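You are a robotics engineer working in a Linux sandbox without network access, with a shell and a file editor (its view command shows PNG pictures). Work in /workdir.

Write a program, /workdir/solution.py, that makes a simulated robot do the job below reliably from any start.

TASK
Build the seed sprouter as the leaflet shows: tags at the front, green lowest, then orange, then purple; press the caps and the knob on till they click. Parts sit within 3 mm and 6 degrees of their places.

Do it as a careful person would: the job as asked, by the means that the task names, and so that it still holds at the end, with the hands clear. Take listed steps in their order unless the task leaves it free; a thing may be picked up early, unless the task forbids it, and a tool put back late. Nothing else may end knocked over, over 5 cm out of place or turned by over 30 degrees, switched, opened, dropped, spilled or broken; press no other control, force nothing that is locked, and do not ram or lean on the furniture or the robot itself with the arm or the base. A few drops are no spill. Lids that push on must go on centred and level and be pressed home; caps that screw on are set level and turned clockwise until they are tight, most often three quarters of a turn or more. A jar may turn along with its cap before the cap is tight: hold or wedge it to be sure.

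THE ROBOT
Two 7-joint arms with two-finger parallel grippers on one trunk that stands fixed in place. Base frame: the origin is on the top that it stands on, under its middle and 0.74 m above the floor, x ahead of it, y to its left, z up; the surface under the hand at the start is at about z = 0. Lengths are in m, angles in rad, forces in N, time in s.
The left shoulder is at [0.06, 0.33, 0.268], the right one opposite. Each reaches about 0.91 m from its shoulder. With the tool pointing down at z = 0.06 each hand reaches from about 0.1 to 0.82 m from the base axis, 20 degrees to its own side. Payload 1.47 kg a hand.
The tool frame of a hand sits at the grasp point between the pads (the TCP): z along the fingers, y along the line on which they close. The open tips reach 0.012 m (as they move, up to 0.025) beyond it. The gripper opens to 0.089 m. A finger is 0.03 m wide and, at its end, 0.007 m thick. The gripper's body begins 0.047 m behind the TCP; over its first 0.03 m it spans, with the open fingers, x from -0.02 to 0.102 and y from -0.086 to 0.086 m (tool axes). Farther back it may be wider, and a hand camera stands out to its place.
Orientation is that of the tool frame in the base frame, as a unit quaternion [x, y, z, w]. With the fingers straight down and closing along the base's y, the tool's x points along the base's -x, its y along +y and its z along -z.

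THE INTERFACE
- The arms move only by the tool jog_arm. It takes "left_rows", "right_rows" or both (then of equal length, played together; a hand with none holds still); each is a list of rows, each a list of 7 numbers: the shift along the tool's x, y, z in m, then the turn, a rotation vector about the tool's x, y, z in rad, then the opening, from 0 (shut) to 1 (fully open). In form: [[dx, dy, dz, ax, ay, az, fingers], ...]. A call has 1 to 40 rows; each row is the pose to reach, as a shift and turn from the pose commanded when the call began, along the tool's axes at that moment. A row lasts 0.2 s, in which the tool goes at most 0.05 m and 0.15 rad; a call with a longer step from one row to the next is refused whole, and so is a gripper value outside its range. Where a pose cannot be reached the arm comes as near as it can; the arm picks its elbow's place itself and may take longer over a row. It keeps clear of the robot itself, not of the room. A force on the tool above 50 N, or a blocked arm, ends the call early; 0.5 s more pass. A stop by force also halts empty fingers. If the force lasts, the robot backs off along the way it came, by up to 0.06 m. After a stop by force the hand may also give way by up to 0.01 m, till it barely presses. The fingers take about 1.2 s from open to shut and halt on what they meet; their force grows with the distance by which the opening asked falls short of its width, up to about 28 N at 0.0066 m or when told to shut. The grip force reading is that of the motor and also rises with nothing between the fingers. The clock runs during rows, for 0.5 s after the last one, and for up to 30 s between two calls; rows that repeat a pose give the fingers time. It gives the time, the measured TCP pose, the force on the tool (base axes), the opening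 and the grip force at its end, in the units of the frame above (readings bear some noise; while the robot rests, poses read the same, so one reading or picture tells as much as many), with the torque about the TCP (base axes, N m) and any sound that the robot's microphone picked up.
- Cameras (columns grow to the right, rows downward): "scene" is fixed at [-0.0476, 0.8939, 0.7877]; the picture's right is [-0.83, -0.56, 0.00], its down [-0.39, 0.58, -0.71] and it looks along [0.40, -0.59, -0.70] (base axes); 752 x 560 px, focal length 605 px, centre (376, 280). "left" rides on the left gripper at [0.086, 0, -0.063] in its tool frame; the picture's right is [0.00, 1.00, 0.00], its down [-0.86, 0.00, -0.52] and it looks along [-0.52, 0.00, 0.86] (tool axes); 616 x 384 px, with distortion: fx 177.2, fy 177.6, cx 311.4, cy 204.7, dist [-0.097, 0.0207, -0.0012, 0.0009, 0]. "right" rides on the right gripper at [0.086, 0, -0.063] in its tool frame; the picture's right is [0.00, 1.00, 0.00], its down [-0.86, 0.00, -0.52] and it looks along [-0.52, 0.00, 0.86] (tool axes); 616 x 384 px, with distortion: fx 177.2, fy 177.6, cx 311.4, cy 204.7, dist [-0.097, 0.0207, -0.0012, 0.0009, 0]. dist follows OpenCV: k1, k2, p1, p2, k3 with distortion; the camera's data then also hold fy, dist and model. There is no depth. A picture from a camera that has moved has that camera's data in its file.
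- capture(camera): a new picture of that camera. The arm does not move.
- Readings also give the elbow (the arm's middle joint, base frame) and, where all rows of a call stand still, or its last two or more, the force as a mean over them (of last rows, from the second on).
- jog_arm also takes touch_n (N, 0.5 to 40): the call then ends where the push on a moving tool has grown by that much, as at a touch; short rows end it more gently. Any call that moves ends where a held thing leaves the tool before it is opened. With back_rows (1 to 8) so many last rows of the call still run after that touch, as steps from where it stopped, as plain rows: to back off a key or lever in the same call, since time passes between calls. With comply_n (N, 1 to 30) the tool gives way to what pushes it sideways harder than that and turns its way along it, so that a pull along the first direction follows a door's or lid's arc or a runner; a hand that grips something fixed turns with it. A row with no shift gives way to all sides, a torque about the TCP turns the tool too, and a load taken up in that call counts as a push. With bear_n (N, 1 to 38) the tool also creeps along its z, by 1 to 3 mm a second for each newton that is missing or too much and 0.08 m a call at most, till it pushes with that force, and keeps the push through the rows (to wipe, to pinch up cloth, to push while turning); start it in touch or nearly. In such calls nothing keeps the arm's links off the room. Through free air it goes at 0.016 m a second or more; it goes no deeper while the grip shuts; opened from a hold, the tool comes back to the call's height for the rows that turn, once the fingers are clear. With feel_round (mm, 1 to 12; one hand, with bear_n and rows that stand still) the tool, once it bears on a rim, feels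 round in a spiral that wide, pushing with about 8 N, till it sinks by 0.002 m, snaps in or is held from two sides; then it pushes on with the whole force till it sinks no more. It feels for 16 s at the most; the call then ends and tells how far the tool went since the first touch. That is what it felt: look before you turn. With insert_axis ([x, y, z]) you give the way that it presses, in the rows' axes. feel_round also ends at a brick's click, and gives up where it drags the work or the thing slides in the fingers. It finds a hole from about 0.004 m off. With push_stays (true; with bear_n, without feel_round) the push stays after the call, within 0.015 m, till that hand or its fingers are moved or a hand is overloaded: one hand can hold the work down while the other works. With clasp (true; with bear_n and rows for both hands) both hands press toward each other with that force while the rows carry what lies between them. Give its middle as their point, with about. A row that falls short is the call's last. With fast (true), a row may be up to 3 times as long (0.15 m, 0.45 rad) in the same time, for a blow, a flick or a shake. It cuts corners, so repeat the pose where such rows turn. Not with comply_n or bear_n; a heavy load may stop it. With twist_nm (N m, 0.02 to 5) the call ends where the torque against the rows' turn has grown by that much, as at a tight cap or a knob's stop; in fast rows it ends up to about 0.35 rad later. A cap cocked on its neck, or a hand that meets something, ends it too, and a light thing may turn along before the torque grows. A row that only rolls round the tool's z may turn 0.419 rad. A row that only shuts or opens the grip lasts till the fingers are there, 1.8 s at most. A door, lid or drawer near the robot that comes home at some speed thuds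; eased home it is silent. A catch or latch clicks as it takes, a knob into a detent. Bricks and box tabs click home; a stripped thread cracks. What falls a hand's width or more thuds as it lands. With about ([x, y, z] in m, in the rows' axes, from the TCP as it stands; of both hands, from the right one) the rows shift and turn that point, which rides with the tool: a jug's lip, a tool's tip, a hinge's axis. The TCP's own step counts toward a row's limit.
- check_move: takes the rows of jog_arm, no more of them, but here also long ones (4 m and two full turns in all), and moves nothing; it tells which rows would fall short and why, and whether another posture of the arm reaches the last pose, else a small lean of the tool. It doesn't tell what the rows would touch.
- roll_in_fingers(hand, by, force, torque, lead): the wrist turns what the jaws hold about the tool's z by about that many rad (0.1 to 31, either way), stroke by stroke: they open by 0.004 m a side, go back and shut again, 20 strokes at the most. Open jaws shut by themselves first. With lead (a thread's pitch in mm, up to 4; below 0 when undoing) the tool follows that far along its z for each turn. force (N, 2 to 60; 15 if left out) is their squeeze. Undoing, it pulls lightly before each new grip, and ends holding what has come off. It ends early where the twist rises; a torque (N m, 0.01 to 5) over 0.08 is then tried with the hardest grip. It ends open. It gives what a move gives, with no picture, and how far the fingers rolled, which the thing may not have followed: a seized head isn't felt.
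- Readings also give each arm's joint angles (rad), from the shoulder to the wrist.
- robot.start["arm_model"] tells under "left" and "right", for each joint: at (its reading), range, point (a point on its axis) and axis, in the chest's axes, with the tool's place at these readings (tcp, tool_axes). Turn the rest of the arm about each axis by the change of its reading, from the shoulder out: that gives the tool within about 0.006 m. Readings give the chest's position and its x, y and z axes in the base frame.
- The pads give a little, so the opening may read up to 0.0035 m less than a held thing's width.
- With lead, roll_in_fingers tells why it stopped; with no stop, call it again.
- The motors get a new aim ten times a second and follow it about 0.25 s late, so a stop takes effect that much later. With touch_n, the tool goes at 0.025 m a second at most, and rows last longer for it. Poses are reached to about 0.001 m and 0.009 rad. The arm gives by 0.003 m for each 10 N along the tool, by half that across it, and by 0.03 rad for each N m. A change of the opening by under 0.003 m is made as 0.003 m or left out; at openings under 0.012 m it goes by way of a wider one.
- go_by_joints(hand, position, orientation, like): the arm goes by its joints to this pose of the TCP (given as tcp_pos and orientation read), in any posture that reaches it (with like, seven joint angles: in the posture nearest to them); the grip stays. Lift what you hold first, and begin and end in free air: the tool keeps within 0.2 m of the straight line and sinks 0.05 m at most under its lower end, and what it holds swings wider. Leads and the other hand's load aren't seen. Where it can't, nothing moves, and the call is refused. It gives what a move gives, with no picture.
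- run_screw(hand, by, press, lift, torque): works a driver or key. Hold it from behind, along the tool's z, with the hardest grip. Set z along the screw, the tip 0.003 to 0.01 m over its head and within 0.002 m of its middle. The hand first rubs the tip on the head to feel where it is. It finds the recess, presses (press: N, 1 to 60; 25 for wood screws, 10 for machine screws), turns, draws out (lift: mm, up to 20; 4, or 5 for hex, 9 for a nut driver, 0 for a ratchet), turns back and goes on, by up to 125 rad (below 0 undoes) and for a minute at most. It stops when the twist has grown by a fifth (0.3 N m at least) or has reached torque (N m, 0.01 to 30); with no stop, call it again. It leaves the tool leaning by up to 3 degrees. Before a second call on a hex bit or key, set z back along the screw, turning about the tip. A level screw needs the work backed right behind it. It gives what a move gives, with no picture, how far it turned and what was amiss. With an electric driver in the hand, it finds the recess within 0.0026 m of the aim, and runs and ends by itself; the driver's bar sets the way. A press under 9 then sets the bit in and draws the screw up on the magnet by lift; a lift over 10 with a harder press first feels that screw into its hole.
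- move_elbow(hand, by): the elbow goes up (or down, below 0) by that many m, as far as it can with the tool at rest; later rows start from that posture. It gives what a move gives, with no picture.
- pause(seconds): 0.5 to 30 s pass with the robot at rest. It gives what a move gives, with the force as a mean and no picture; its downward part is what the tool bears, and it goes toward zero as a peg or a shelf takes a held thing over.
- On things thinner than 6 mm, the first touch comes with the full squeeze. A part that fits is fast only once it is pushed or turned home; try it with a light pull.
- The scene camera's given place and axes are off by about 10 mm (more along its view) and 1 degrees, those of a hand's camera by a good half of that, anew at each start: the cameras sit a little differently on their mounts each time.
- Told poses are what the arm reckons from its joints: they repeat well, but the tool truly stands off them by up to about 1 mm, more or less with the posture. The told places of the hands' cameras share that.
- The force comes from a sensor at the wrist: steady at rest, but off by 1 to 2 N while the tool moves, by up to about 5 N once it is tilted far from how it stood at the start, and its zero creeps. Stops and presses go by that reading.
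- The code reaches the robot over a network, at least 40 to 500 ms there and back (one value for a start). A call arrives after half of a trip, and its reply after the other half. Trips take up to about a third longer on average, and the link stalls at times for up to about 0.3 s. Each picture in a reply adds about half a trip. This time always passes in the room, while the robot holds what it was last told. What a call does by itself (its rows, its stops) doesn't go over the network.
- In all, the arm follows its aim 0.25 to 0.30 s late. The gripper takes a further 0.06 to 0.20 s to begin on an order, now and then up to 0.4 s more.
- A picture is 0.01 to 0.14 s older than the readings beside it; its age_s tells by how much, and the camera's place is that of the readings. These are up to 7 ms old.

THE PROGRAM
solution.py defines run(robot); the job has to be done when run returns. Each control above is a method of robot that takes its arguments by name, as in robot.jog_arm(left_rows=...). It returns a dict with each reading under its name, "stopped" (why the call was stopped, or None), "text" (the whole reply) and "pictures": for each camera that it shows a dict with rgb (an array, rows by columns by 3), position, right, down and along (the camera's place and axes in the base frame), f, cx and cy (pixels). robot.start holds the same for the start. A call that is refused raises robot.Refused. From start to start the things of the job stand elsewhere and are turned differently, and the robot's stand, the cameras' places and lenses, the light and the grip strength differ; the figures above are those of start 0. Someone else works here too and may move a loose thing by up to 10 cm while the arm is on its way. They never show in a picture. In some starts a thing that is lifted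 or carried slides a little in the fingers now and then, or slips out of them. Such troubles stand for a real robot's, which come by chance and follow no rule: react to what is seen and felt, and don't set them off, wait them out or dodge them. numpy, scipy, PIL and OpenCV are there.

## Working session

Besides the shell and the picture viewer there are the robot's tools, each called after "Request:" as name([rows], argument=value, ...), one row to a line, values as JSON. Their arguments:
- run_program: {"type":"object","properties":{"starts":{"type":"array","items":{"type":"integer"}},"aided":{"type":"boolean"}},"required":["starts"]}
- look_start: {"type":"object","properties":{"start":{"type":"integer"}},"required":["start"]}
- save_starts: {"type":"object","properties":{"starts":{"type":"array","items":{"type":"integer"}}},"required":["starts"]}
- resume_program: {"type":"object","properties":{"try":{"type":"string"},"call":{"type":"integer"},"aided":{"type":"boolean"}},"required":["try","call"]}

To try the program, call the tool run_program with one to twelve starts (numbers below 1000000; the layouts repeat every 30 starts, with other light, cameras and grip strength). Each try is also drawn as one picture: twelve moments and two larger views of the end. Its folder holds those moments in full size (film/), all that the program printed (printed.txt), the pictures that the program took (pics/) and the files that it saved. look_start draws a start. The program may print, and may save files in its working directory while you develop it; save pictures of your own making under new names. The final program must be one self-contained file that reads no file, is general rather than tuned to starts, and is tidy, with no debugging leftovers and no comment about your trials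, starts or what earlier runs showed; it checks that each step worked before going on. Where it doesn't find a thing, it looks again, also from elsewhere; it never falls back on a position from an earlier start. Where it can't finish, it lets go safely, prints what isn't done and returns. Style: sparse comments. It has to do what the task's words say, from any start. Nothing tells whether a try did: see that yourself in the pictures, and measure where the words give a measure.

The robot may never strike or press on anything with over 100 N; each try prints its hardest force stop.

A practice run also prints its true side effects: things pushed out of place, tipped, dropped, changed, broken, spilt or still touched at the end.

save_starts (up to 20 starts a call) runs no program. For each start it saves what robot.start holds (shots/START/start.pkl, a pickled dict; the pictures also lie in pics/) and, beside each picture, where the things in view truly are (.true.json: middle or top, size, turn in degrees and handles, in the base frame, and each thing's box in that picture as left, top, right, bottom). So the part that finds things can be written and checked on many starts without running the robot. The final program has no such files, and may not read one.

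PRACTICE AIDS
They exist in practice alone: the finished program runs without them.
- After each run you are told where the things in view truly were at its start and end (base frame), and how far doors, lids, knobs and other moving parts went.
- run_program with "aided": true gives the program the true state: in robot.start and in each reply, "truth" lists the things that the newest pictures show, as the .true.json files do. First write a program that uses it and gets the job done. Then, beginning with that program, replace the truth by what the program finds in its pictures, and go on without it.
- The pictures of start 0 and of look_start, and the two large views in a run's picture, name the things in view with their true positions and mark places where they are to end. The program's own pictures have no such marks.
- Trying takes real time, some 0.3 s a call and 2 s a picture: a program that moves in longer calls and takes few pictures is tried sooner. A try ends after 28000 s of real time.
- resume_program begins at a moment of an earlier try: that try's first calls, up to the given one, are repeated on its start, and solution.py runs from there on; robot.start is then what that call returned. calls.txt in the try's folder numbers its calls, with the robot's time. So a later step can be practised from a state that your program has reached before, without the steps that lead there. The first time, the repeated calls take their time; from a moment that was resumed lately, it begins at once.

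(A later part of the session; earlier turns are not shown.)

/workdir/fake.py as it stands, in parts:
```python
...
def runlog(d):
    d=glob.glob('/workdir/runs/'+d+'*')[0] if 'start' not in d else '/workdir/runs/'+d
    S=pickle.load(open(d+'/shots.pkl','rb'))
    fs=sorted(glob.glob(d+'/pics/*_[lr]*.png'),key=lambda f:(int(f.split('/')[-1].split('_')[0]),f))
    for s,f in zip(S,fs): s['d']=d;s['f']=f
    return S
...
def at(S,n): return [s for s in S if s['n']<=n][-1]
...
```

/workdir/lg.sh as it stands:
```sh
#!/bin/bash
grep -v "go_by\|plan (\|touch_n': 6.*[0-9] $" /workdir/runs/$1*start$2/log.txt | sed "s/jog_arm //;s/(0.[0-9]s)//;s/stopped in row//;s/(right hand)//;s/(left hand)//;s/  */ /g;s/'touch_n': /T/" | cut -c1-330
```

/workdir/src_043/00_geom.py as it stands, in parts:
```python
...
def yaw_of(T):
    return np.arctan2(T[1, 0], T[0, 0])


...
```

```bash
cd /workdir && cat src/50_finding.py; cat fake.py thold.py | head -150
```

```text
CAMERA = np.array([0.086, 0, -0.063])
# The room is unknown beyond the table, so a hand looks from no farther out than this.
OVERHANG = 0.08
TABLE = (0.52, 0.0), (0.6, 0.95)
OVERVIEWS = [(0.4, 0.48, -65), (0.55, 0.3, 0), (0.24, 0.06, 30), (0.58, 0.06, -160)]
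SCAN = [(x, y * way) for x, way in ((0.2, 1), (0.47, -1), (0.75, 1))
        for y in (-0.6, -0.2, 0.2, 0.6)]
KIT = [LEAFLET, BASIN, LID] + [SIEVE] * 3 + [TRAY] * 3 + [RACK, KNOB] + [CAP] * 3
NUDGES = {LEAFLET: [shift(way * x * MM) for x in (20, 40, 60, 80) for way in (1, -1)],
          **dict.fromkeys((TRAY, CAP), [turn(EZ * way * 30 * DEG) for way in (1, -1)])}


def lying(kind):
    return shift(0, -kind.height / 2, kind.halves[0, 1]) @ turn(-EX * PI / 2)


def reversed_pose(kind, pose):
    return pose @ shift(z=kind.height) @ turn(EY * PI)


def alike(kind, pose):
    folds = min(kind.folds, 12)
    return [pose @ turn(EZ * 2 * PI * k / folds) for k in range(folds)]


def y_down(kind, pose):
    return min(alike(kind, pose), key=lambda T: round(T[2, 1], 2))


def unpacked(kind):
    """A thing as it comes, with all that stands in it."""
    group = [Thing(kind, lying(kind) if kind is CAP else np.eye(4))]
    if kind is RACK:
        group += [Thing(DIVIDER, shift(0, y * MM, 6 * MM)) for y in SLOTS]
        group += [Thing(tag, shift(-0.087, y * MM, 6 * MM)) for tag, y in zip(TAGS, SLOTS)]
    for thing in group:
        thing.base = group[0]
    return group


def apart(thing, boxes):
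    """Whether the cores of a thing's solids lie outside the boxes."""
    return boxes.distance(apply(thing.pose, thing.kind.middles)).min() > 0


def all_turns(T):
    """Downward tool orientations all round, those like T first."""
    return [tool_down(0, 0, 0, yaw_of(T) + k * PI / 4) for k in (0, 1, -1, 2, -2, 3, -3, 4)]


def table_outline(chart, parts):
    """The hull of the wood that surrounds the parts."""
    wood = cv2.erode(np.uint8(chart.layer("wood", 0.0) > 0.8), np.ones((3, 3))) > 0
    used = Boxes(parts).distance(chart.grid.reshape(-1, 3)).reshape(wood.shape) < 0.05
    labels = cv2.connectedComponents(np.uint8(wood | used))[1]
    top = wood & (labels == np.bincount(labels[wood]).argmax())
    return cv2.convexHull(np.float32(chart.grid[top][:, :2]))


class Finder(Room):
    """Keeps the room's things where the hand cameras see them."""

    def shoot(self, arm, reply=None):
        picture = (reply or self.robot.capture(camera=arm.side))["pictures"][arm.side]
        other = self.other(arm)
        return Shot(picture, arm, np.vstack([arm.forward(arm.q)[1], arm.column,
                                             other.balls(other.q), other.column]))

    @property
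    def basin(self):
        return next(t for t in self.things if t.kind is BASIN)

    def group(self, thing):
        return [t for t in self.things if t.base is thing.base]

    def rest(self, group):
        return [t for t in self.things if t not in group] + [POLE]

    def on_table(self, point):
        """How far a point lies inside the table's edge."""
        return cv2.pointPolygonTest(self.table, (float(point[0]), float(point[1])), True)

    def off_columns(self, point):
        return all(norm((point - arm.shoulder)[:2]) > COLUMN + 5 * MM for arm in self.arms)

    def vacant(self, point, scene):
        return self.off_columns(point) and Boxes(scene).distance([point * [1, 1, 0]])[0] > 3 * MM

    def face(self, thing, shots, scene):
        """Turn a square part's front to where it is seen; returns whether that was plain."""
        colour, on, beside, facing = thing.kind.front
        poses, seen = [thing.pose @ turn(EZ * k * PI / 2) for k in range(4)], []
        for T in poses:
            boxes = Boxes(scene + [Thing(thing.kind, T)] * (thing.kind is not SIEVE))
            there, around = (coverage(shots, boxes, colour, apply(T, points), T[:3, :3] @ facing)
                             for points in (on, beside))
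            seen.append(there * (1 - around))
        thing.pose = poses[np.argmax(seen)]
        return max(seen) - sorted(seen)[-2] > 0.4

    def rate(self, group, shots, scene, radii=(6, 3, 2), freedom=ON_TABLE):
        """Fit a group to the shots; 0 unless its edges and colours are there."""
        support = adjust([group], shots, scene, radii, freedom)[0]
        paint = [coverage(shots, Boxes(scene), *entry) for entry in paint_of(group)]
        if group[0].kind in PLATES or group[0].kind is not group[-1].kind is BASIN:
            paint = paint[:1] * 2
        outlined = support > (0.3 if group[0].kind is CAP and min(paint) > 0.55 else 0.55)
        coloured = sorted(paint)[-2] > (0.25 if support > 0.85 else 0.42)
        return support * np.mean(paint) if outlined and coloured else 0

    def search(self, group, chart, moves, scene):
        """Put a group on the best of these places, if it is seen at any."""
        trials, middle = [], shift(*group[0].middle)
        for T in moves:
            if not self.vacant(apply(T, group[0].middle), scene):
                continue
            for nudge in [np.eye(4), *NUDGES.get(group[0].kind, [])]:
                move = T @ middle @ nudge @ inv(middle)
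                trial = [Thing(t.kind, move @ t.pose) for t in group]
                if trial[0].kind.front:
                    adjust([trial], chart.shots, scene, (8, 4))
                if trial[-1].kind in (TRAY, SIEVE):
                    self.face(trial[0], chart.shots, scene)
                quality = self.rate(trial, chart.shots, scene)
                if quality and self.vacant(trial[0].middle, scene):
                    trials.append((quality, trial))
                    break
        quality, trial = max(trials, key=lambda entry: entry[0], default=(0, []))
        for thing, found in zip(group, trial if quality else []):
            thing.pose = found.pose
        return quality

    def viewpoint(self, arm, point, turns, heights, angles=(9, 20, 32, 45)):
        """The first free tool pose whose camera sees point from that high and that far aside."""
        boxes = self.obstacles()
        for height, angle, T in product(heights, angles, turns):
            sight = CAMERA + height * np.array([-np.tan(angle * DEG), 0, 1])
            T = shift(*(point - apply(T, sight))) @ T
            found = arm.posture(T)
            if (found and found[1] < 2.5
                    and min(map(self.on_table, (T[:3, 3], apply(T, CAMERA)))) > -OVERHANG
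                    and self.clearance(arm, found[0], boxes, load=arm.load) > 0.02
                    and not boxes.hide(apply(T, CAMERA), point[None] + 0.03 * EZ, 0)[0]):
                return T
        return None

    def overlook(self, x, y):
        """A picture of that part of the table from high above, if an arm gets there."""
        point = np.array([x, y, 0.02])
        for arm in sorted(self.arms, key=lambda arm: norm(arm.shoulder - point) + bool(arm.held)):
            T = self.viewpoint(arm, point, all_turns(arm.pose), [0.37], (15, 28, 40, 50))
            if T is not None:
                with suppress(Blocked):
                    self.travel(arm, T)
                    return self.shoot(arm)
        return None

    def scan(self, hints, ignored=(), supports=()):
        """Charts of the table, at the hinted places first and then all over."""
        places = sorted(SCAN, key=lambda place: norm(place - hints[0])) if hints else SCAN
        for place in [*hints, *places]:
            shot = self.on_table(place) > -0.25 and self.overlook(*place)
            if shot:
                yield Chart([shot], Boxes(self.rest(ignored)), place, [0.33] * 2, 3 * MM, supports)

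    def circle(self, arm, point, yaw, heights):
        """Close pictures of a point from those of its four sides that the arm gets to."""
        sides = [tool_down(0, 0, 0, yaw + k * PI / 2) for k in range(4)]
        outward = np.cross(point - arm.shoulder, EZ)
        views = [self.viewpoint(arm, point, [T, turn(0.5 * outward) @ T], heights, (33, 24))
                 for T in sides]
        shots = []
        for T in sorted([T for T in views if T is not None],
                        key=lambda T: -arm.posture(T)[0][6] * np.sign(arm.q[6])):
            with suppress(Blocked):
                self.travel(arm, T)
                shots.append(self.shoot(arm))
        return shots

    def all_round(self, thing, middle):
        """Close pictures of a part from the handier arm and, if those are few, from the other."""
        near, shots = 0.2 if thing.kind in LARGE else 0.16, []
        yaw = (thing.setbacks + 1) // 3 * 35 * DEG
        for arm in sorted(self.arms, key=lambda arm: abs(norm(arm.shoulder - middle) - 0.48)):
            if len(shots) < 2 and not arm.held:
                arm.opening = FULL_OPENING
                shots += self.circle(arm, middle, yaw, (near, near + 0.05, near + 0.1))
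        return shots

    def settle(self, kind, guess, shots, scene):
        """Fits of a part near guess, lying level or leaning on something, each with its merit."""
        middle, boxes = Thing(kind, guess).middle, Boxes(scene)
        leans = product((0.3, 0.6, 0.95), yaw_of(guess) + np.arange(8) * PI / 4)
        for tilt, way in [(None, 0), (0, 0), *leans]:
            T = turn_about(middle, (tilt or 0) * about_z(way)[:, 0]) @ guess
            sunk = apply(guess, kind.corners)[:, 2].min() - apply(T, kind.corners)[:, 2].min()
            trial = Thing(kind, raised(T, sunk), fallen=True)
            freedom = ON_TABLE if tilt is None else ANY_WAY
            adjust([[trial]], shots, scene, (14, 9, 6, 4)[kind not in LARGE:], freedom)
            if kind.front:
                self.face(trial, shots, scene)
            merit = self.rate([trial], shots, scene, (3, 2, 2), freedom)
            points = apply(trial.pose, kind.points)
            slot = 4 * MM * (kind in PLATES and upright(trial.pose))
            if tilt is None:
                possible = apart(trial, boxes) or gap(guess, trial.pose)[0] < 3 * MM
                yield 1.12 * merit * possible, trial
            elif min(boxes.distance(points).min() + slot, points[:, 2].min()) > -4.5 * MM:
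                yield merit * apart(trial, boxes), trial

    def likely_poses(self, thing, chart, count):
        """Where a chart suggests that a single part lies, the likeliest first."""
        kind, scene, found = thing.kind, self.rest([thing]), []
        attitudes = [np.eye(4)] if kind in LARGE else [np.eye(4), lying(kind)]
        shapes = [Thing(kind, T, fallen=True) for T in attitudes]
        poses = [T @ shape.pose for shape in shapes for T in chart.peaks([shape], count)]
        poses = [T for T in poses if self.off_columns(Thing(kind, T).middle)]
        twins = [t.middle for t in scene if t.kind is kind]
        poses = [T for T in poses if all(norm(Thing(kind, T).middle - m) > 0.012 for m in twins)]
        for T in thing.guesses + poses:
            trial = Thing(kind, T, fallen=True)
            looks = np.prod([coverage(chart.shots, Boxes(scene), *p) for p in paint_of([trial])])
            found.append((looks * adjust([[trial]], chart.shots, scene, (4, 2, 2))[0], T))
        found.sort(key=lambda entry: -entry[0])
        self.note("looks", *[(round(float(v), 2), (Thing(kind, T).middle / MM).round().tolist()) for v, T in found[:3]])
        return [T for looks, T in found
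                if looks > (0.06 if self.on_table(T[:2, 3]) > -0.03 else 0.4)][:3]

    def examine(self, thing, guess, supports):
        """Check from several sides whether and how a part lies at about that pose."""
        kind, scene, middle = thing.kind, self.rest([thing]), Thing(thing.kind, guess).middle
        shots = self.all_round(thing, middle)
        if not shots:
            return False
        boxes = Boxes(scene)
        chart = Chart(shots, boxes, middle, [kind.radius + 0.04] * 2, 1.5 * MM, supports)
        poses = [guess, *self.likely_poses(thing, chart, 1)[:2]]
        poses += [T for T in thing.guesses if gap(T, guess)[0] < 0.04]
        if kind in LARGE:
            lifted = (raised(guess, z) for z in np.arange(0.02, 0.2, 5 * MM))
            poses += [T for T in lifted if boxes.distance(apply(T, kind.points)).min() > 0][:1]
        merit, trial = max((fit for T in poses for fit in self.settle(kind, T, shots, scene)),
                           key=lambda fit: fit[0])
        self.note("EXAMINE", len(shots), merit)
        if merit:
            thing.pose = y_down(kind, trial.pose)
        return merit > 0

    def sightings(self, thing, supports):
        """Poses at which a single part seems to lie, from one pass over the table."""
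        seen = []
        for chart in self.scan([thing.middle[:2]], [thing], supports):
            for pose in self.likely_poses(thing, chart, 8):
                middle = Thing(thing.kind, pose).middle
                if all(norm(middle - point) > 0.02 for point in seen):
                    seen.append(middle)
                    yield pose

    def find_part(self, thing):
        """Search for a single part, which may have toppled or come to lie on something."""
        supports = [t for t in self.things if thing.kind not in LARGE and t.kind is not LEAFLET]
        self.note("FELL", thing.pose[:3, 3] / MM)
        thing.fallen, thing.astray, thing.checked = True, True, False
        thing.pose = shift(*thing.middle[:2])
        for _ in range(2):
            for pose in self.sightings(thing, supports):
                if self.examine(thing, pose, supports):
                    thing.astray = False
                    return
            thing.setbacks += 3
        raise Lost("the %s is nowhere to be seen" % thing.kind.name)

    def find_again(self, thing):
        """Search the table for a thing, together with what it stands in."""
        if thing.base.kind not in (BASIN, RACK):
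            return self.find_part(thing)
        group, shown = self.group(thing), self.shown_by(thing)
        trial = [Thing(t.kind, t.pose) for t in shown]
        nearby = [shift(*way) for way in dots(range(-100, 101, 20), range(-100, 101, 20), [0])]
        for chart in self.scan([thing.middle[:2]], group):
            if self.search(trial, chart, chart.peaks(trial, 6) + nearby, self.rest(group)):
                return move_group(group, trial[0].pose @ inv(shown[0].pose))
        raise Lost("the %s is nowhere to be seen" % thing.base.kind.name)

    def enter(self, group, chart, moves):
        found = self.search(group, chart, moves, self.rest(group))
        if found:
            self.things += group
        return found

    def overview(self):
        shots = [self.shoot(arm, self.robot.start) for arm in self.arms]
        for arm in self.arms:
            arm.move(raised(arm.aim, max(0.34 - arm.aim[2, 3], 0)))
        for arm in self.arms:
            views = [tool_down(x, y * arm.outward, 0.33, side * DEG * arm.outward)
                     for x, y, side in OVERVIEWS]
            for T in sorted(views, key=lambda T: -arm.posture(T)[0][6] * np.sign(arm.q[6])):
                self.travel(arm, T)
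                shots.append(self.shoot(arm))
        return shots

    def take_stock(self, shots):
        """Enter what the overview shows; returns the groups it misses and places to try."""
        chart = Chart(shots, Boxes([POLE]), *TABLE, 5 * MM)
        plain = [Thing(kind, T) for kind in (BASIN, LID, SIEVE)
                 for T in chart.peaks(unpacked(kind), KIT.count(kind))]
        adjust([[t] for t in plain], shots, plain + [POLE], (8, 6, 4, 3, 2, 2), arms=self.arms)
        missing, hints = [], []
        for kind in dict.fromkeys(KIT):
            if kind in (LEAFLET, BASIN, RACK):
                chart = Chart(shots, self.obstacles(), *TABLE, (8 if kind is LEAFLET else 4) * MM)
            moves = chart.peaks(unpacked(kind), 2 * KIT.count(kind) + 2)
            groups = [unpacked(kind) for _ in range(KIT.count(kind))]
            groups = [g for g in groups if not self.enter(g, chart, moves)]
            boxes = self.obstacles()
            places = [T[:2, 3] for T in moves if boxes.distance(T[None, :3, 3])[0] > 0.01]
            missing, hints = missing + groups, hints + places[:2 * len(groups)]
        return missing, hints

    def study_basin(self, shots):
        """Look at the basin from all sides, for its label and the cameras' exact mounts."""
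        basin = self.basin
        close = [shot for arm in self.arms
                 for shot in self.circle(arm, basin.middle, yaw_of(basin.pose), (0.19, 0.24, 0.3))]
        plain = [[t] for t in self.things if t.kind in (BASIN, LID, SIEVE)]
        adjust(plain, shots + close, self.rest([]), (6, 3, 2, 2), arms=self.arms)
        self.face(basin, shots + close, self.rest([basin]))

    def survey(self):
        shots = self.overview()
        missing, hints = self.take_stock(shots)
        self.table = table_outline(Chart(shots, self.obstacles(), *TABLE, 0.01),
                                   [t for t in self.things if t.kind is not LEAFLET])
        for chart in self.scan(hints) if missing else ():
            missing = [g for g in missing if not self.enter(g, chart, chart.peaks(g, 6))]
            if not missing:
                break
        if missing:
            raise Trouble("not found: " + ", ".join(g[0].kind.name for g in missing))
        self.study_basin(shots)

    def shown_by(self, thing):
        """The members by which a thing's group is recognised."""
        group = self.group(thing)
        return [t for t in group if t.kind in (BASIN, TRAY, LID)][::-1] or group

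    def refine(self, thing, shot):
        """Correct a thing's group by a close picture; False if it is not seen where expected."""
        group, shown = self.group(thing), self.shown_by(thing)
        trial = [Thing(t.kind, t.pose) for t in shown]
        freedom = [AT_REST if thing.kind is BASIN else ON_TABLE]
        if thing.kind in PLATES and upright(thing.pose):
            freedom = EDGE_ON, flat(*thing.middle, yaw_of(thing.pose))
        support = adjust([trial], [shot], self.rest(group), (5, 3, 2, 2), *freedom)[0]
        self.note("refine", thing.kind.name, support, untwist(inv(shown[0].pose) @ trial[0].pose)[[0, 1, 5]] / MM)
        if (support < (0.3 if thing.kind is CAP else 0.5)
                or norm(trial[0].middle - shown[0].middle) > 5 * MM):
            return False
        move_group(group, trial[0].pose @ inv(shown[0].pose))
        return True

    def measure(self, thing, shot):
        """Fit a thing's group to a picture; False if it is not seen near its place."""
        group, shown, fits = self.group(thing), self.shown_by(thing), []
        on_edge = thing.fallen and thing.kind in PLATES and upright(thing.pose)
        for way in (0 * EX, EX, -EX, EY, -EY):
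            trial = [Thing(t.kind, shift(*way * 0.01) @ t.pose, t.fallen) for t in shown]
            fits.append((self.rate(trial, [shot], self.rest(group), (7, 4, 2, 2),
                                   AT_REST if on_edge else ON_TABLE), trial[0].pose))
            if fits[-1][0] > 0.75 or len(group) > 1:
                break
        merit, pose = max(fits, key=lambda fit: fit[0])
        if merit:
            move_group(group, pose @ inv(shown[0].pose))
        return merit > 0

    def locate(self, arm, thing, turns, angles=(9, 20, 32, 45), near=None):
        """Measure a thing from close above, searching for it if it is no longer there."""
        thing = thing if thing.base.kind is RACK else self.shown_by(thing)[0]
        arm.opening = arm.opening if arm.held else FULL_OPENING
        near = near or (0.2 if thing.kind.radius > 0.03 else 0.15)
        heights = near, near + 0.02, near + 0.05, near + 0.12
        for look, yaw in enumerate((0, 0, 0, PI, PI, PI / 2, -PI / 2)):
            T = self.viewpoint(arm, thing.middle, [turn(EZ * yaw) @ T for T in turns], heights,
                               angles[look % 2:])
            if T is None:
                T = self.viewpoint(arm, thing.middle, all_turns(turns[0])[look:], heights)
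            if T is None:
                raise Blocked("no view of the " + thing.kind.name)
            self.travel(arm, T)
            shot = self.shoot(arm)
            if self.measure(thing, shot):
                return shot
            if look % 2:
                self.find_again(thing)
        raise Trouble("the %s cannot be made out" % thing.kind.name)
from util import *
import pickle,time,sys
exec(''.join(open(f).read() for f in sorted(glob.glob('/workdir/src/*.py'))))
np.set_printoptions(precision=4,suppress=True,linewidth=170)
class Fake:
    class Refused(Exception): pass
    def __init__(s,n,d=None):
        s.start=pickle.load(open(f'/workdir/shots/{n%30}/start.pkl','rb'))
        if d:
            for side in ('left','right'): s.start['pictures'][side]['rgb']=cv2.imread(d+'/pics/000_%s.png'%side)[:,:,::-1].copy()
def truth(s):
    T={}
    for f in glob.glob(f'/workdir/shots/{s%30}/pics/*.true.json'):
        for t in json.load(open(f))['things']:
            t['pose']=flat(*t['centre'],t['yaw']*DEG)
            if 'tray' in t['name']: t['pose']=t['pose']@shift(y=.0125)
            T[(t['name'],tuple(t['centre']))]=t
    return list(T.values())
def mkshots(W,S):
    out=[]
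    for side,pic,st in S:
        for a,(q,p,w) in zip(W.arms,st): a.q,a.pose,a.width=q,p,w;a.aim=p;a.opening=w
        a=W.arms[side=='right'];o=W.other(a)
        out.append(Shot(pic,a,np.vstack([a.forward(a.q)[1],o.balls(o.q),a.column,o.column])))
    return out
def draw(shot,things,z=1,r=2):
    im=cv2.resize((shot.image*(.6+.4*shot.free[...,None])).astype(np.uint8),None,fx=z,fy=z,interpolation=cv2.INTER_CUBIC)
    for t in things:
        e=shot.edges(t,Boxes([x for x in things if x.base is t.base and len(x.kind.bodies+x.kind.marks)>1]),Boxes([o for o in things if o is not t]),r)
        if e:
            for u,o in zip(shot.project(e[0]),e[2]): cv2.circle(im,tuple(int(round((b+.5)*z-.5)) for b in u),0 if z<2 else 1,(0,0,255) if abs(o)<1 else (255,0,255),-1)
    return im
KINDS={k.name:k for k in KIT+TAGS+[DIVIDER]}
def runlog(d):
    d=glob.glob('/workdir/runs/'+d+'*')[0] if 'start' not in d else '/workdir/runs/'+d
    S=pickle.load(open(d+'/shots.pkl','rb'))
    fs=sorted(glob.glob(d+'/pics/*_[lr]*.png'),key=lambda f:(int(f.split('/')[-1].split('_')[0]),f))
    for s,f in zip(S,fs): s['d']=d;s['f']=f
    return S
def state(s,mounts=None):
    W=Builder(Fake(int(s['d'].split('start')[-1]),s['d']));W.note=print
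    for a,m in zip(W.arms,mounts or s['mounts']): a.mount=m
    pic=dict(s['pic']);pic['rgb']=cv2.imread(s['f'])[:,:,::-1].copy()
    W.things=[Thing(KINDS[n],p) for n,p,b in s['things']]
    for t,(n,p,b) in zip(W.things,s['things']):
        if b!=n: t.base=next(x for x in W.things if x.kind.name==b)
    sh=mkshots(W,[(s['side'],pic,s['arms'])])[0]
    if s['held'] is not None: sh.arm.held=W.things[s['held']];sh.arm.hold=inv(sh.arm.pose)@sh.arm.held.pose
    W.table=s.get('table') if s.get('table') is not None else np.float32([[0,-.6],[.75,-.6],[.75,.7],[0,.7]])[:,None]
    return W,sh
def at(S,n): return [s for s in S if s['n']<=n][-1]
def crop(sh,p,r=24,z=4,txt='',im=None,g=1):
    u=sh.project(p);im=sh.image if im is None else im
    c=cv2.getRectSubPix(np.uint8(255*(np.clip(im,0,255)/255)**g),(2*r,2*r),(float(u[0]),float(u[1])));c=cv2.resize(c,None,fx=z,fy=z,interpolation=cv2.INTER_CUBIC)
    cv2.putText(c,txt,(2,12),0,.42,(0,0,255),1);return c
def sheet(ims,n,f='v/a.png'):
    ims=ims+[ims[0]*0]*(-len(ims)%n)
    cv2.imwrite('/workdir/'+f,np.vstack([np.hstack(ims[i:i+n]) for i in range(0,len(ims),n)])[:,:,::-1])
def events(run,word):
    import re
    return [(int(l.split()[0][1:]),l) for l in open('/workdir/runs/%s/log.txt'%run) if l[0]=='#' and re.search(word,l)]
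from fake import *
np.set_printoptions(precision=1)
NM={'green tag':'mung','orange tag':'lentil','purple tag':'radish','sieve':'seed sieve','lid':'sprouter lid'}
def true_of(s,t,r=.04):
    c=[x for x in s['truth'] or [] if NM.get(t.kind.name,t.kind.name) in x['name']]
    c=sorted([x for x in c if norm(x['centre']-mid(t))<r],key=lambda x:norm(x['centre']-mid(t)))
    return c[0] if c else None
def mid(t): return apply(t.pose,(t.kind.corners.min(0)+t.kind.corners.max(0))/2)
def first_holds(runs):
  for r in runs:
    prev=None
    for s in runlog(r):
        if s['held'] is not None and prev is None: yield r,s
        prev=s['held']
def allruns(*p): return sorted(d.split('/')[-1] for q in p for d in glob.glob('/workdir/runs/%s*'%q))
if __name__=='__main__':
  N=0;U=0
  for r,s in first_holds(allruns(*sys.argv[1:])):
    n,p,b=s['things'][s['held']];t=Thing(KINDS[n],p);x=true_of(s,t,.025);N+=1;U+=x is None
    if x:
        d=s['arms'][s['side']=='right'][1][:3,:3].T@(x['centre']-mid(t))*1e3
        if norm(d)>2.6 or x['tilt']>2: print(r,s['n'],n,d,x['tilt'])
  print(N,U)
```

```bash
cd /workdir && cat rg.sh s.sh; ls runs/048_start177 | head; ls runs/048_start177/pics | wc -l; ./rg.sh 048 177 100 145 | cut -c1-200 | head -70; echo; ./s.sh 048 | grep 179
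```

```text
#!/bin/bash
echo "== $2"; ./lg.sh $1 $2 | awk -F'[# ]' -v a=$3 -v b=$4 '$2>=a && $2<=b' | grep -v "${5:-TOUCH}" | sed -E 's/^#[0-9]+ t[0-9]+ short ([-0-9.]+) (\[[^]]*\]).*/S\1\2/;s/^#[0-9]+ t[0-9]+ press (.*)/SP\1/;s/ t[0-9]+ / /;s/\.0([],])/\1/g' | cut -c1-190 | awk '/^S/{printf "%s ",$0;next}{print}'
#!/bin/bash
grep -l leant runs/$1*/log.txt; python3 sm.py $1 | sed -E 's/\[#[0-9]+ TAP [-0-9.]+\]//g;s/<[0-9]+N>//g;s/ cap\*[LR]( |$)/ /g;s/ cap\*[LR]( |$)/ /g;:a;s/ (tra|sie|gre|ora|pur|div|lid|cap|kno)[LR](:[234])?( |$)/ /;ta' | cut -c1-1500
calls.txt
film
film.png
log.txt
pics
printed.txt
shots.pkl
solution.py
244
== 177
#102 down -0.904
#106 rate cap 0.52 [104.97 121. 7.3 ] 
#106 rate cap 0.268 [113.01 112.85 7.3 ] 
#106 rate cap 0.52 [104.85 121. 7.3 ] 
#106 rate cap 0.549 [104.99 121.18 7.3 ] 
#106 rate cap 0.52 [105.05 120.93 7.3 ] 
#106 mouth 0.94 True 0.207
#106 plan cap right 2.283 False [ 0.58 -0.4 0. ]
#108 rate cap 0.926 [105.9 120.24 7.3 ] 
#108 seen 1.456 0.055
#110 refine cap 0.0 [ 0. 0. -0.]
#110 TROUBLE the cap is not where it was
#110 plan cap left 1.492 False [0.38 0.54 0.01]
#114 rate cap 0 [105.9 120.24 7.3 ] 
#114 rate cap 0 [115.9 120.24 7.3 ] 
#114 rate cap 0 [ 95.9 120.24 7.3 ] 
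#114 rate cap 0 [105.9 130.24 7.3 ] 
#114 rate cap 0 [105.9 110.24 7.3 ] 
#116 rate cap 0 [105.9 120.24 7.3 ] 
#116 rate cap 0 [115.9 120.24 7.3 ] 
#116 rate cap 0 [ 95.9 120.24 7.3 ] 
#116 rate cap 0 [105.9 130.24 7.3 ] 
#116 rate cap 0 [105.9 110.24 7.3 ] 
#116 FELL [ 97.42 128.74 7.3 ]
#118 overlook 0.106 0.12 
#118 looks (0.83, [85, 21, 7]) (0.5, [85, 21, 12]) (0.14, [97, 36, 7])
#129 looks (0.93, [86, 22, 7]) (0.15, [87, 22, 12])
#129 EXAMINE 3 1.061
#129 find_part [86. 23. 7.] tilt 90 err [0. 0. 0.] true tilt 88 (2.9s)
#131 rate cap 0.818 [86.42 22.81 7.3 ] 
#131 seen 116.432 1.627
#131 TROUBLE no way to take the cap
#131 FELL [78.41 13.87 7.3 ]
#133 overlook 0.086 0.023 
#133 looks (0.65, [86, 23, 7]) (0.37, [86, 20, 12]) (0.09, [83, 5, 7])
#139 looks (0.89, [86, 23, 7]) (0.28, [87, 22, 12])
#139 EXAMINE 2 1.022
#139 find_part [86. 24. 7.] tilt 90 err [0. 1. 0.] true tilt 88 (2.2s)
#139 TROUBLE no way to take the cap
#139 plan tray left 0.0 True [0.39 0.04 0.04]
#141 rate tray 0.846 [318.7 222.68 21. ] 
#141 seen 0.782 0.0
#143 refine tray 0.939 [-0.16 0.48 0.76]

048_start179 labelTrue cap*R[#60 right arm did not arrive (None)] cap*R[#61 right arm did not arrive (None)]^x[found z7 t90 e1 t88] cap*R[#79 fingers met something above the cap][#83 left arm did not arrive (None)] cap*R[#84 left arm did not arrive (None)]^x[found z7 t90 e1 t90] traR^ capL[moved #178 24 3.14] sieR:20(24.9){#422 0.62 2 7 -23}{#426 0.52 -2 7 -32}{#441 0.51 0 9 -29}{#445 0.54 -2 7 -24}[#474 sieve does not go in] sieL[moved #485 11 0.01] t1595
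```

```bash
cd /workdir && ./rg.sh 048 179 52 100 | cut -c1-260 | head -90
```

```text
== 179
#57 down -0.201
#60 TROUBLE the right arm did not arrive (None)
#60 plan cap right 1.263 False [0.3 0.07 0. ]
#61 TROUBLE the right arm did not arrive (None)
#61 FELL [350. -87. 7.3]
#63 overlook 0.35 -0.075 
#63 looks (0.44, [344, -75, 7]) (0.32, [344, -72, 12]) (0.18, [500, 165, 12])
#71 looks (0.77, [346, -76, 7]) (0.1, [348, -74, 12]) (0, [445, -168, 7])
#71 EXAMINE 4 0.871
#71 find_part [348. -74. 7.] tilt 90 err [ 1. -0. 0.] true tilt 88 (4.2s)
#71 plan cap right 2.611 False [0.3 0.07 0. ]
#74 rate cap 0.933 [347.86 -74.6 7.3 ] 
#74 seen 0.392 0.037
#77 refine cap 0.929 [-0.6 0. -0. ]
#79 TROUBLE the fingers met something above the cap
#83 TROUBLE the left arm did not arrive (None)
#83 plan cap right 1.8 False [0.33 0.05 0. ]
#84 TROUBLE the left arm did not arrive (None)
#84 FELL [352.35 0.22 7.3 ]
#86 overlook 0.355 0.012 
#86 looks (0.82, [355, 12, 7]) (0.53, [355, 12, 12]) (0.17, [355, 30, 7])
#94 looks (0.76, [356, 12, 7]) (0.11, [356, 8, 12])
#94 EXAMINE 4 0.874
#94 find_part [356. 11. 7.] tilt 90 err [ 1. 0. -1.] true tilt 90 (4.3s)
#94 plan cap left 1.584 False [0.33 0.05 0. ]
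#96 rate cap 0.929 [355.16 10.95 7.3 ] 
#96 seen 0.516 0.001
#98 refine cap 0.929 [0.31 0. 0. ]
```

```bash
cd /workdir && sed -n 52,88p runs/048_start179/calls.txt | cut -c1-200; echo; grep -n -A3 -E '^#(5[0-9]|6[01]|7[7-9]|8[0-4]) ' runs/048_start179/log.txt | cut -c1-420 | head -70; cat dev_log.py | head -70
```

```text
52 142.4 s jog_arm
53 143.8 s jog_arm
54 145.4 s jog_arm
55 151.1 s jog_arm
56 152.1 s jog_arm
57 156.9 s jog_arm
58 158.9 s jog_arm
59 160.9 s jog_arm
60 166.6 s jog_arm
61 175.7 s jog_arm
62 178.6 s jog_arm
63 178.9 s capture
64 182.0 s jog_arm
65 182.3 s capture
66 186.1 s jog_arm
67 186.4 s capture
68 190.2 s jog_arm
69 190.5 s capture
70 194.3 s jog_arm
71 194.6 s capture
72 208.4 s jog_arm
73 210.5 s jog_arm
74 210.8 s capture
75 213.5 s jog_arm
76 217.4 s jog_arm
77 217.7 s capture
78 219.1 s jog_arm
79 222.0 s jog_arm
80 223.3 s jog_arm
81 225.4 s jog_arm
82 228.9 s jog_arm
83 235.8 s jog_arm
84 242.2 s jog_arm
85 245.4 s jog_arm
86 245.8 s capture
87 249.2 s jog_arm
88 249.5 s capture

16:#51 t141     jog_arm right {'touch_n': 6} pos [ 444.4 -168.2   27.2] F [-0.2, 0.3, 0.1] w 0.026 
17:#57 t157     jog_arm right {'touch_n': 2} pos [350.1 -74.4  27.3] F [-0.4, -0.2, 0.6] w 0.015 stopped in row 20 (right hand): TOUCH
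18:#57 t157 down -0.201
19:#60 t167 TROUBLE the right arm did not arrive (None)
20:#60 t167 plan (2.2s)
21:#60 t167 plan cap right 1.263 False [0.3  0.07 0.  ]
22:#61 t176 TROUBLE the right arm did not arrive (None)
23:#61 t176 FELL [350.  -87.    7.3]
24-#63 t179 overlook 0.35 -0.075 (0.3s)
25-#63 t179 looks (0.44, [344.0, -75.0, 7.0]) (0.32, [344.0, -72.0, 12.0]) (0.18, [500.0, 165.0, 12.0])
26-#71 t194 looks (0.77, [346.0, -76.0, 7.0]) (0.1, [348.0, -74.0, 12.0]) (0.0, [445.0, -168.0, 7.0])
--
33:#77 t217 refine cap 0.929 [-0.6  0.  -0. ]
34:#79 t222     jog_arm right {'touch_n': 6} pos [347.  -54.5  36.3] F [-1.2, 0.0, 1.4] w 0.026 stopped in row 11 (right hand): TOUCH
35:#79 t222 TROUBLE the fingers met something above the cap
36:#83 t236 TROUBLE the left arm did not arrive (None)
37:#83 t236 plan (1.8s)
38:#83 t236 plan cap right 1.8 False [0.33 0.05 0.  ]
39:#84 t242 TROUBLE the left arm did not arrive (None)
40:#84 t242 FELL [352.35   0.22   7.3 ]
41-#86 t245 overlook 0.355 0.012 (0.3s)
42-#86 t245 looks (0.82, [355.0, 12.0, 7.0]) (0.53, [355.0, 12.0, 12.0]) (0.17, [355.0, 30.0, 7.0])
43-#94 t262 looks (0.76, [356.0, 12.0, 7.0]) (0.11, [356.0, 8.0, 12.0])


import pickle,time,traceback
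np.set_printoptions(precision=2,suppress=True,linewidth=170)
LOG=open('log.txt','w',buffering=1);STATE={'n':0,'clock':0,'truth':None,'shots':[]}
def note(*a): print('#%d t%.0f'%(STATE['n'],STATE['clock']),*[round(float(x),3) if isinstance(x,(float,np.floating)) else x for x in a],file=LOG)
Builder.note=Arm.note=staticmethod(note)
class Spy:
    def __init__(s,r): s.r=r;s.start=r.start;s.Refused=r.Refused
    def __getattr__(s,name):
        def f(**k):
            try: r=getattr(s.r,name)(**k)
            except s.Refused as e: note('REFUSED',name,e);raise
            STATE['n']+=1;STATE['clock']=r.get('clock',STATE['clock'])
            if r.get('truth') and name=='capture': STATE['truth']=r['truth']
            if name!='capture':
                sd=k.get('hand') or ('left' if 'left_rows' in k else 'right')
                o={a:b for a,b in k.items() if 'rows' not in a and name=='jog_arm'}
                ex=[l for l in r['text'].split('\n') if l and not l.startswith(('stops so far','left_','right_','chest','clock','left joints','right joints'))];ex=[l.replace('the force on the tool changed by as much as was asked','TOUCH').split('; the commanded')[0] for l in ex]
                if o or r['stopped'] or ex or name!='jog_arm':
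                    note('   ',name,sd,o,'pos',np.array(r[sd+'_tcp_pos'])*1000,'F',r[sd+'_wrist_force'],'w',r[sd+'_gripper_width'],' / '.join(ex)[:330])
            return r
        return f
_shoot=Builder.shoot
def shoot(self,arm,reply=None):
    reply=reply or self.robot.capture(camera=arm.side)
    sh=_shoot(self,arm,reply)
    pic=dict(reply['pictures'][arm.side]);pic['rgb']=None
    STATE['shots'].append(dict(n=STATE['n'],side=arm.side,pic=pic,arms=[(b.q,b.pose,b.width) for b in self.arms],mounts=[b.mount for b in self.arms],
        things=[(t.kind.name,t.pose,t.base.kind.name) for t in self.things],held=self.things.index(arm.held) if arm.held in self.things else None,truth=reply.get('truth'),table=getattr(self,'table',None)))
    return sh
Builder.shoot=shoot
def traced(name,show):
    f=getattr(Builder,name)
    def g(self,*a,**k):
        t=time.process_time();r=f(self,*a,**k);s=show(self,r,*a)
        if s is not None: note(name,*s,'(%.1fs)'%(time.process_time()-t))
        return r
    setattr(Builder,name,g)
traced('rate',lambda s,r,g,sh,*a:(g[0].kind.name,r,g[0].middle*1000) if a[1:] and len(sh)==1 else None)
traced('take_stock',lambda s,r,*a:([g[0].kind.name for g in r[0]],[b.mount*1000 for b in s.arms]))
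traced('study_basin',lambda s,r,*a:([b.mount*1000 for b in s.arms],))
traced('face',lambda s,r,t,sh,*a:(t.kind.name,r,len(sh)) if t in s.things and (t.kind is BASIN or not r or len(sh)>1) else None)
traced('overlook',lambda s,r,*a:a)
NM={'green tag':'mung','orange tag':'lentil','purple tag':'radish','sieve':'seed sieve','lid':'sprouter lid'}
def true_of(t):
    m=apply(t.pose,(t.kind.corners.min(0)+t.kind.corners.max(0))/2)
    c=sorted([x for x in STATE['truth'] or [] if NM.get(t.kind.name,t.kind.name) in x['name']],key=lambda x:norm(x['centre']-m))
    return ((m*1000).round(),'tilt %.0f'%(np.arccos(np.clip(t.pose[2,2],-1,1))/DEG))+(('err',((m-c[0]['centre'])*1000).round(),'true tilt',c[0]['tilt']) if c else ())
traced('find_part',lambda s,r,t:true_of(t))
traced('plan',lambda s,r,*a:())
_run=run
def run(robot):
    try: _run(Spy(robot))
    except Exception: note(traceback.format_exc());print('CRASH')
    note('end');pickle.dump(STATE['shots'],open('shots.pkl','wb'))
```

```bash
cd /workdir && cat dev_resume.py; cat resume.txt; cat build.sh; grep -c "did not arrive" runs/04[38]*/log.txt runs/039*/printed.txt 2>/dev/null | grep -v ':0'
```

```text
import glob
RES=eval(open('/workdir/resume.txt').read())
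def restore(robot):
    d=glob.glob('/workdir/runs/'+RES['run']+'*')[0];S=pickle.load(open(d+'/shots.pkl','rb'))
    s=[x for x in S if x['n']>=RES['shot']][0]
    st=pickle.load(open('/workdir/shots/%d/start.pkl'%(int(d.split('start')[-1])%30),'rb'))
    st.update({k:v for k,v in robot.start.items()});robot.start=st
    STATE['n']=RES['call']
    W=Builder(robot);K={k.name:k for k in KIT+TAGS+[DIVIDER]}
    for a,m in zip(W.arms,s['mounts']): a.mount=m
    W.things=[Thing(K[n],p) for n,p,b in s['things']]
    for t,(n,p,b) in zip(W.things,s['things']):
        if n=='cap': t.pose=y_down(CAP,p)
        if b!=n: t.base=next(x for x in W.things if x.kind.name==b)
    arm=W.arms[s['side']=='right'];W.table=s['table']
    if s['held'] is not None: arm.held=W.things[s['held']];arm.hold=arm.first_hold=inv(s['arms'][s['side']=='right'][1])@arm.held.pose;arm.opening=0
    return W,arm
def _run(robot):
    W,arm=restore(robot)
    todo=list(steps())[len(W.group(W.basin))-1:][:RES.get('steps',99)]
    if 'code' in RES: exec(open(RES['code']).read(),{**globals(),**locals()});return
    if arm.held:
        kind,seat=todo.pop(0)
        goal=min(alike(kind,W.basin.pose@seat),key=lambda T:gap(T,arm.held.pose)[1])
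        W.insert(arm,inv(W.basin.pose)@goal)
    for kind,seat in todo: W.fetch(kind,seat)
dict(run='035_start133',call=423,shot=391,code='/workdir/ex_133.py')#!/bin/bash
cd /workdir
if [ $# = 0 ]; then cat src/*.py | grep -v "self.note(" > solution.py; else cat src/*.py "$@" > solution.py; fi
python3 -m py_compile solution.py
runs/043_start170/log.txt:1
runs/043_start171/log.txt:1
runs/048_start179/log.txt:4
```

```bash
cd /workdir && cat > t179.py <<'E'
from thold import *
np.set_printoptions(precision=3)
S=runlog('048_start179')
for s in S:
    if 44<=s['n']<=100: print(s['n'],s['side'],[ (np.round(q,2).tolist(),np.round(p[:3,3],3).tolist()) for q,p,w in s['arms']])
s=at(S,63)
for n,p,b in s['things']: print(n,p[:3,3],round(yaw_of(p),2))
E
python3 t179.py
```

```text
45 right [([0.3, -0.35, -0.25, 2.06, -0.08, 1.42, -1.92], [0.438, 0.33, 0.34]), ([0.33, 0.34, 0.04, 1.97, 0.02, 1.04, 0.13], [0.502, -0.154, 0.096])]
47 right [([0.3, -0.35, -0.25, 2.06, -0.08, 1.42, -1.92], [0.438, 0.33, 0.34]), ([0.35, -0.14, 0.08, 2.63, 0.01, 0.66, 0.15], [0.384, -0.184, 0.094])]
49 right [([0.3, -0.35, -0.25, 2.06, -0.08, 1.42, -1.92], [0.438, 0.33, 0.34]), ([0.33, 0.1, 0.06, 2.42, -0.01, 0.62, 0.12], [0.445, -0.168, 0.072])]
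63 right [([0.3, -0.35, -0.25, 2.06, -0.08, 1.42, -1.92], [0.438, 0.33, 0.34]), ([0.37, -0.36, 0.27, 2.1, 0.1, 1.39, 2.15], [0.351, -0.089, 0.328])]
65 right [([0.3, -0.35, -0.25, 2.06, -0.08, 1.42, -1.92], [0.438, 0.33, 0.34]), ([0.41, -0.09, 0.27, 2.54, 0.04, 0.7, 1.61], [0.355, -0.09, 0.104])]
67 right [([0.3, -0.35, -0.25, 2.06, -0.08, 1.42, -1.92], [0.438, 0.33, 0.34]), ([0.48, -0.03, 0.25, 2.47, 0.01, 0.7, 0.1], [0.359, -0.064, 0.105])]
69 right [([0.3, -0.35, -0.25, 2.06, -0.08, 1.42, -1.92], [0.438, 0.33, 0.34]), ([0.55, -0.08, 0.24, 2.52, 0.02, 0.7, -1.42], [0.334, -0.061, 0.104])]
71 right [([0.3, -0.35, -0.25, 2.06, -0.08, 1.42, -1.92], [0.438, 0.33, 0.34]), ([0.63, -0.14, 0.11, 2.6, 0.02, 0.69, -3.03], [0.33, -0.085, 0.104])]
74 right [([0.3, -0.35, -0.25, 2.06, -0.08, 1.42, -1.92], [0.438, 0.33, 0.34]), ([0.56, 0.08, 0.28, 2.38, -0.03, 0.69, 2.4], [0.347, -0.013, 0.094])]
77 right [([0.09, -0.37, -0.43, 2.05, -0.15, 1.43, -1.78], [0.405, 0.491, 0.34]), ([0.88, 0.71, 0.2, 1.68, -0.52, 1.74, 2.86], [0.348, -0.054, 0.071])]
86 left [([0.24, -0.19, 0.5, 1.94, 0.09, 1.38, 1.92], [0.36, 0.023, 0.326]), ([0.24, -0.35, -0.2, 2.06, -0.07, 1.42, 2.06], [0.439, -0.33, 0.339])]
88 left [([0.22, 0.02, 0.59, 2.41, -0.01, 0.7, 3.0], [0.345, 0.027, 0.104]), ([0.24, -0.35, -0.2, 2.06, -0.07, 1.42, 2.06], [0.439, -0.33, 0.339])]
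90 left [([0.17, 0.1, 0.61, 2.33, -0.09, 0.73, 1.46], [0.37, 0.022, 0.104]), ([0.24, -0.35, -0.2, 2.06, -0.07, 1.42, 2.06], [0.439, -0.33, 0.339])]
92 left [([0.1, 0.17, 0.74, 2.28, -0.16, 0.75, -0.01], [0.366, -0.003, 0.104]), ([0.24, -0.35, -0.2, 2.06, -0.07, 1.42, 2.06], [0.439, -0.33, 0.339])]
94 left [([-0.07, 0.11, 0.94, 2.36, -0.14, 0.72, -1.56], [0.341, 0.002, 0.104]), ([0.24, -0.35, -0.2, 2.06, -0.07, 1.42, 2.06], [0.439, -0.33, 0.339])]
96 left [([-0.13, 0.02, 0.82, 2.45, -0.03, 0.67, -1.15], [0.374, 0.071, 0.094]), ([0.24, -0.35, -0.2, 2.06, -0.07, 1.42, 2.06], [0.439, -0.33, 0.339])]
98 left [([-0.24, 0.32, 0.63, 2.46, 1.26, 0.88, -2.59], [0.362, 0.031, 0.071]), ([0.24, -0.35, -0.2, 2.06, -0.07, 1.42, 2.06], [0.439, -0.33, 0.339])]
leaflet [ 0.522 -0.24   0.   ] 3.1
basin [ 0.5  -0.06 -0.  ] -3.14
lid [ 0.874 -0.161  0.   ] 0.01
sieve [0.181 0.047 0.   ] -2.74
sieve [0.369 0.191 0.   ] 0.96
sieve [ 0.172 -0.246 -0.   ] 1.51
tray [ 0.717 -0.081  0.   ] -2.7
tray [0.645 0.121 0.   ] -2.89
tray [ 0.818  0.154 -0.   ] 1.61
rack [ 0.165 -0.103  0.   ] 3.02
divider [ 0.16  -0.143  0.006] 3.02
divider [ 0.169 -0.063  0.006] 3.02
divider [ 0.165 -0.103  0.006] 3.02
green tag [ 0.246 -0.153  0.006] 3.02
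orange tag [ 0.256 -0.074  0.006] 3.02
purple tag [ 0.251 -0.113  0.006] 3.02
knob [ 0.446  0.08  -0.   ] 0.04
cap [ 0.35  -0.075  0.   ] 0.0
cap [0.352 0.    0.007] -0.26
cap [0.49  0.177 0.007] -1.45
```

```bash
cd /workdir && cat > solution.py <<'E'
def run(robot):
    for k,v in robot.start.items():
        if k not in ('pictures','arm_model','truth','text'): print(k,v)
    print(robot.start.get('text'))
E
```

```text
(no output)
```

Request:
resume_program(try="048_start179", call=60)

```text
start 179: the program ran to its end; ended at 167 s after 0 calls; force stops 0; side effects: spr basin is still touched; picture: runs/049_start179/film.png
truly, at the start (base frame, m): sprouter basin middle [0.5, -0.06, 0.023], turned 180.0 degrees; sprouting tray middle [0.641, 0.132, 0.021], turned -165.0 degrees; seed sieve middle [0.369, 0.191, 0.014], turned 55.0 degrees; sieve divider middle [0.169, -0.064, 0.017], turned 173.0 degrees; mung tag middle [0.246, -0.153, 0.019], turned 173.0 degrees; sprouting tray middle [0.711, -0.07, 0.021], turned -154.0 degrees; seed sieve middle [0.171, -0.245, 0.014], turned 86.0 degrees; sieve divider middle [0.165, -0.103, 0.017], turned 173.0 degrees; lentil tag middle [0.256, -0.074, 0.019], turned 173.0 degrees; seed sieve middle [0.182, 0.047, 0.014], turned -157.0 degrees; sieve divider middle [0.16, -0.143, 0.017], turned 173.0 degrees; radish tag middle [0.251, -0.114, 0.019], turned 173.0 degrees; sprouting tray middle [0.83, 0.153, 0.021], turned 92.0 degrees; sprouter lid middle [0.872, -0.161, 0.013], turned 1.0 degrees; siphon cap middle [0.355, 0.011, 0.008], turned -107.0 degrees; siphon cap middle [0.443, -0.168, 0.008], turned -164.0 degrees
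truly, at the end (base frame, m): sprouter basin middle [0.456, -0.034, 0.023], turned -178.0 degrees; sprouting tray middle [0.641, 0.132, 0.021], turned -165.0 degrees; seed sieve middle [0.369, 0.191, 0.014], turned 55.0 degrees; sieve divider middle [0.169, -0.064, 0.017], turned 173.0 degrees; mung tag middle [0.246, -0.153, 0.019], turned 173.0 degrees; sprouting tray middle [0.711, -0.07, 0.021], turned -154.0 degrees; seed sieve middle [0.171, -0.245, 0.014], turned 86.0 degrees; sieve divider middle [0.165, -0.103, 0.017], turned 173.0 degrees; lentil tag middle [0.256, -0.074, 0.019], turned 173.0 degrees; seed sieve middle [0.182, 0.047, 0.014], turned -157.0 degrees; sieve divider middle [0.16, -0.143, 0.017], turned 173.0 degrees; radish tag middle [0.251, -0.114, 0.019], turned 173.0 degrees; sprouting tray middle [0.83, 0.153, 0.021], turned 92.0 degrees; sprouter lid middle [0.872, -0.161, 0.013], turned 1.0 degrees; siphon cap middle [0.355, 0.011, 0.008], turned -107.0 degrees; siphon cap middle [0.347, -0.074, 0.007], turned -176.0 degrees
stopped None
clock 166.6
left_tcp_pos [0.4384, 0.3302, 0.3398]
left_orientation [-0.539, 0.842, -0.001, 0.0]
left_wrist_force [0.0, 0.1, 0.1]
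left_ft_torque [-0.02, 0.0, 0.0]
left_gripper_width 0.0888
left_grip_force 0.1
left_joint angles [0.302, -0.351, -0.25, 2.059, -0.084, 1.422, -1.925]
left_elbow [0.0131, 0.3579, 0.5612]
right_tcp_pos [0.3561, -0.0563, 0.0595]
right_orientation [0.702, 0.678, -0.143, 0.163]
right_wrist_force [1.6, -12.1, 20.7]
right_ft_torque [0.04, -0.99, -0.47]
right_gripper_width 0.0892
right_grip_force 0.1
right_joint angles [0.384, 0.342, 0.525, 2.168, -0.51, 1.091, -0.288]
right_elbow [0.181, -0.253, 0.5289]
right joints allow a turn about the tool's z of [3.491, -3.142]
chest position [-0.0001, -0.0, 0.268]
chest axes [[1.0, 0.0, 0.0003], [0.0, 1.0, 0.0], [-0.0003, 0.0, 1.0]]
clock: 166.6
left_tcp_pos: [0.4384, 0.3302, 0.3398]
left_orientation: [-0.539, 0.842, -0.001, 0.0]
left_wrist_force: [0.0, 0.1, 0.1]
left_ft_torque: [-0.02, 0.0, 0.0]
left_gripper_width: 0.0888
left_grip_force: 0.1
left_joint angles: [0.302, -0.351, -0.25, 2.059, -0.084, 1.422, -1.925]
left_elbow: [0.0131, 0.3579, 0.5612]
right_tcp_pos: [0.3561, -0.0563, 0.0595]
right_orientation: [0.702, 0.678, -0.143, 0.163]
right_wrist_force: [1.6, -12.1, 20.7]
right_ft_torque: [0.04, -0.99, -0.47]
right_gripper_width: 0.0892
right_grip_force: 0.1
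right_joint angles: [0.384, 0.342, 0.525, 2.168, -0.51, 1.091, -0.288]
right_elbow: [0.181, -0.253, 0.5289]
right joints allow a turn about the tool's z of: [3.491, -3.142]
chest position: [-0.0001, -0.0, 0.268]
chest axes: [[1.0, 0.0, 0.0003], [0.0, 1.0, 0.0], [-0.0003, 0.0, 1.0]]
```

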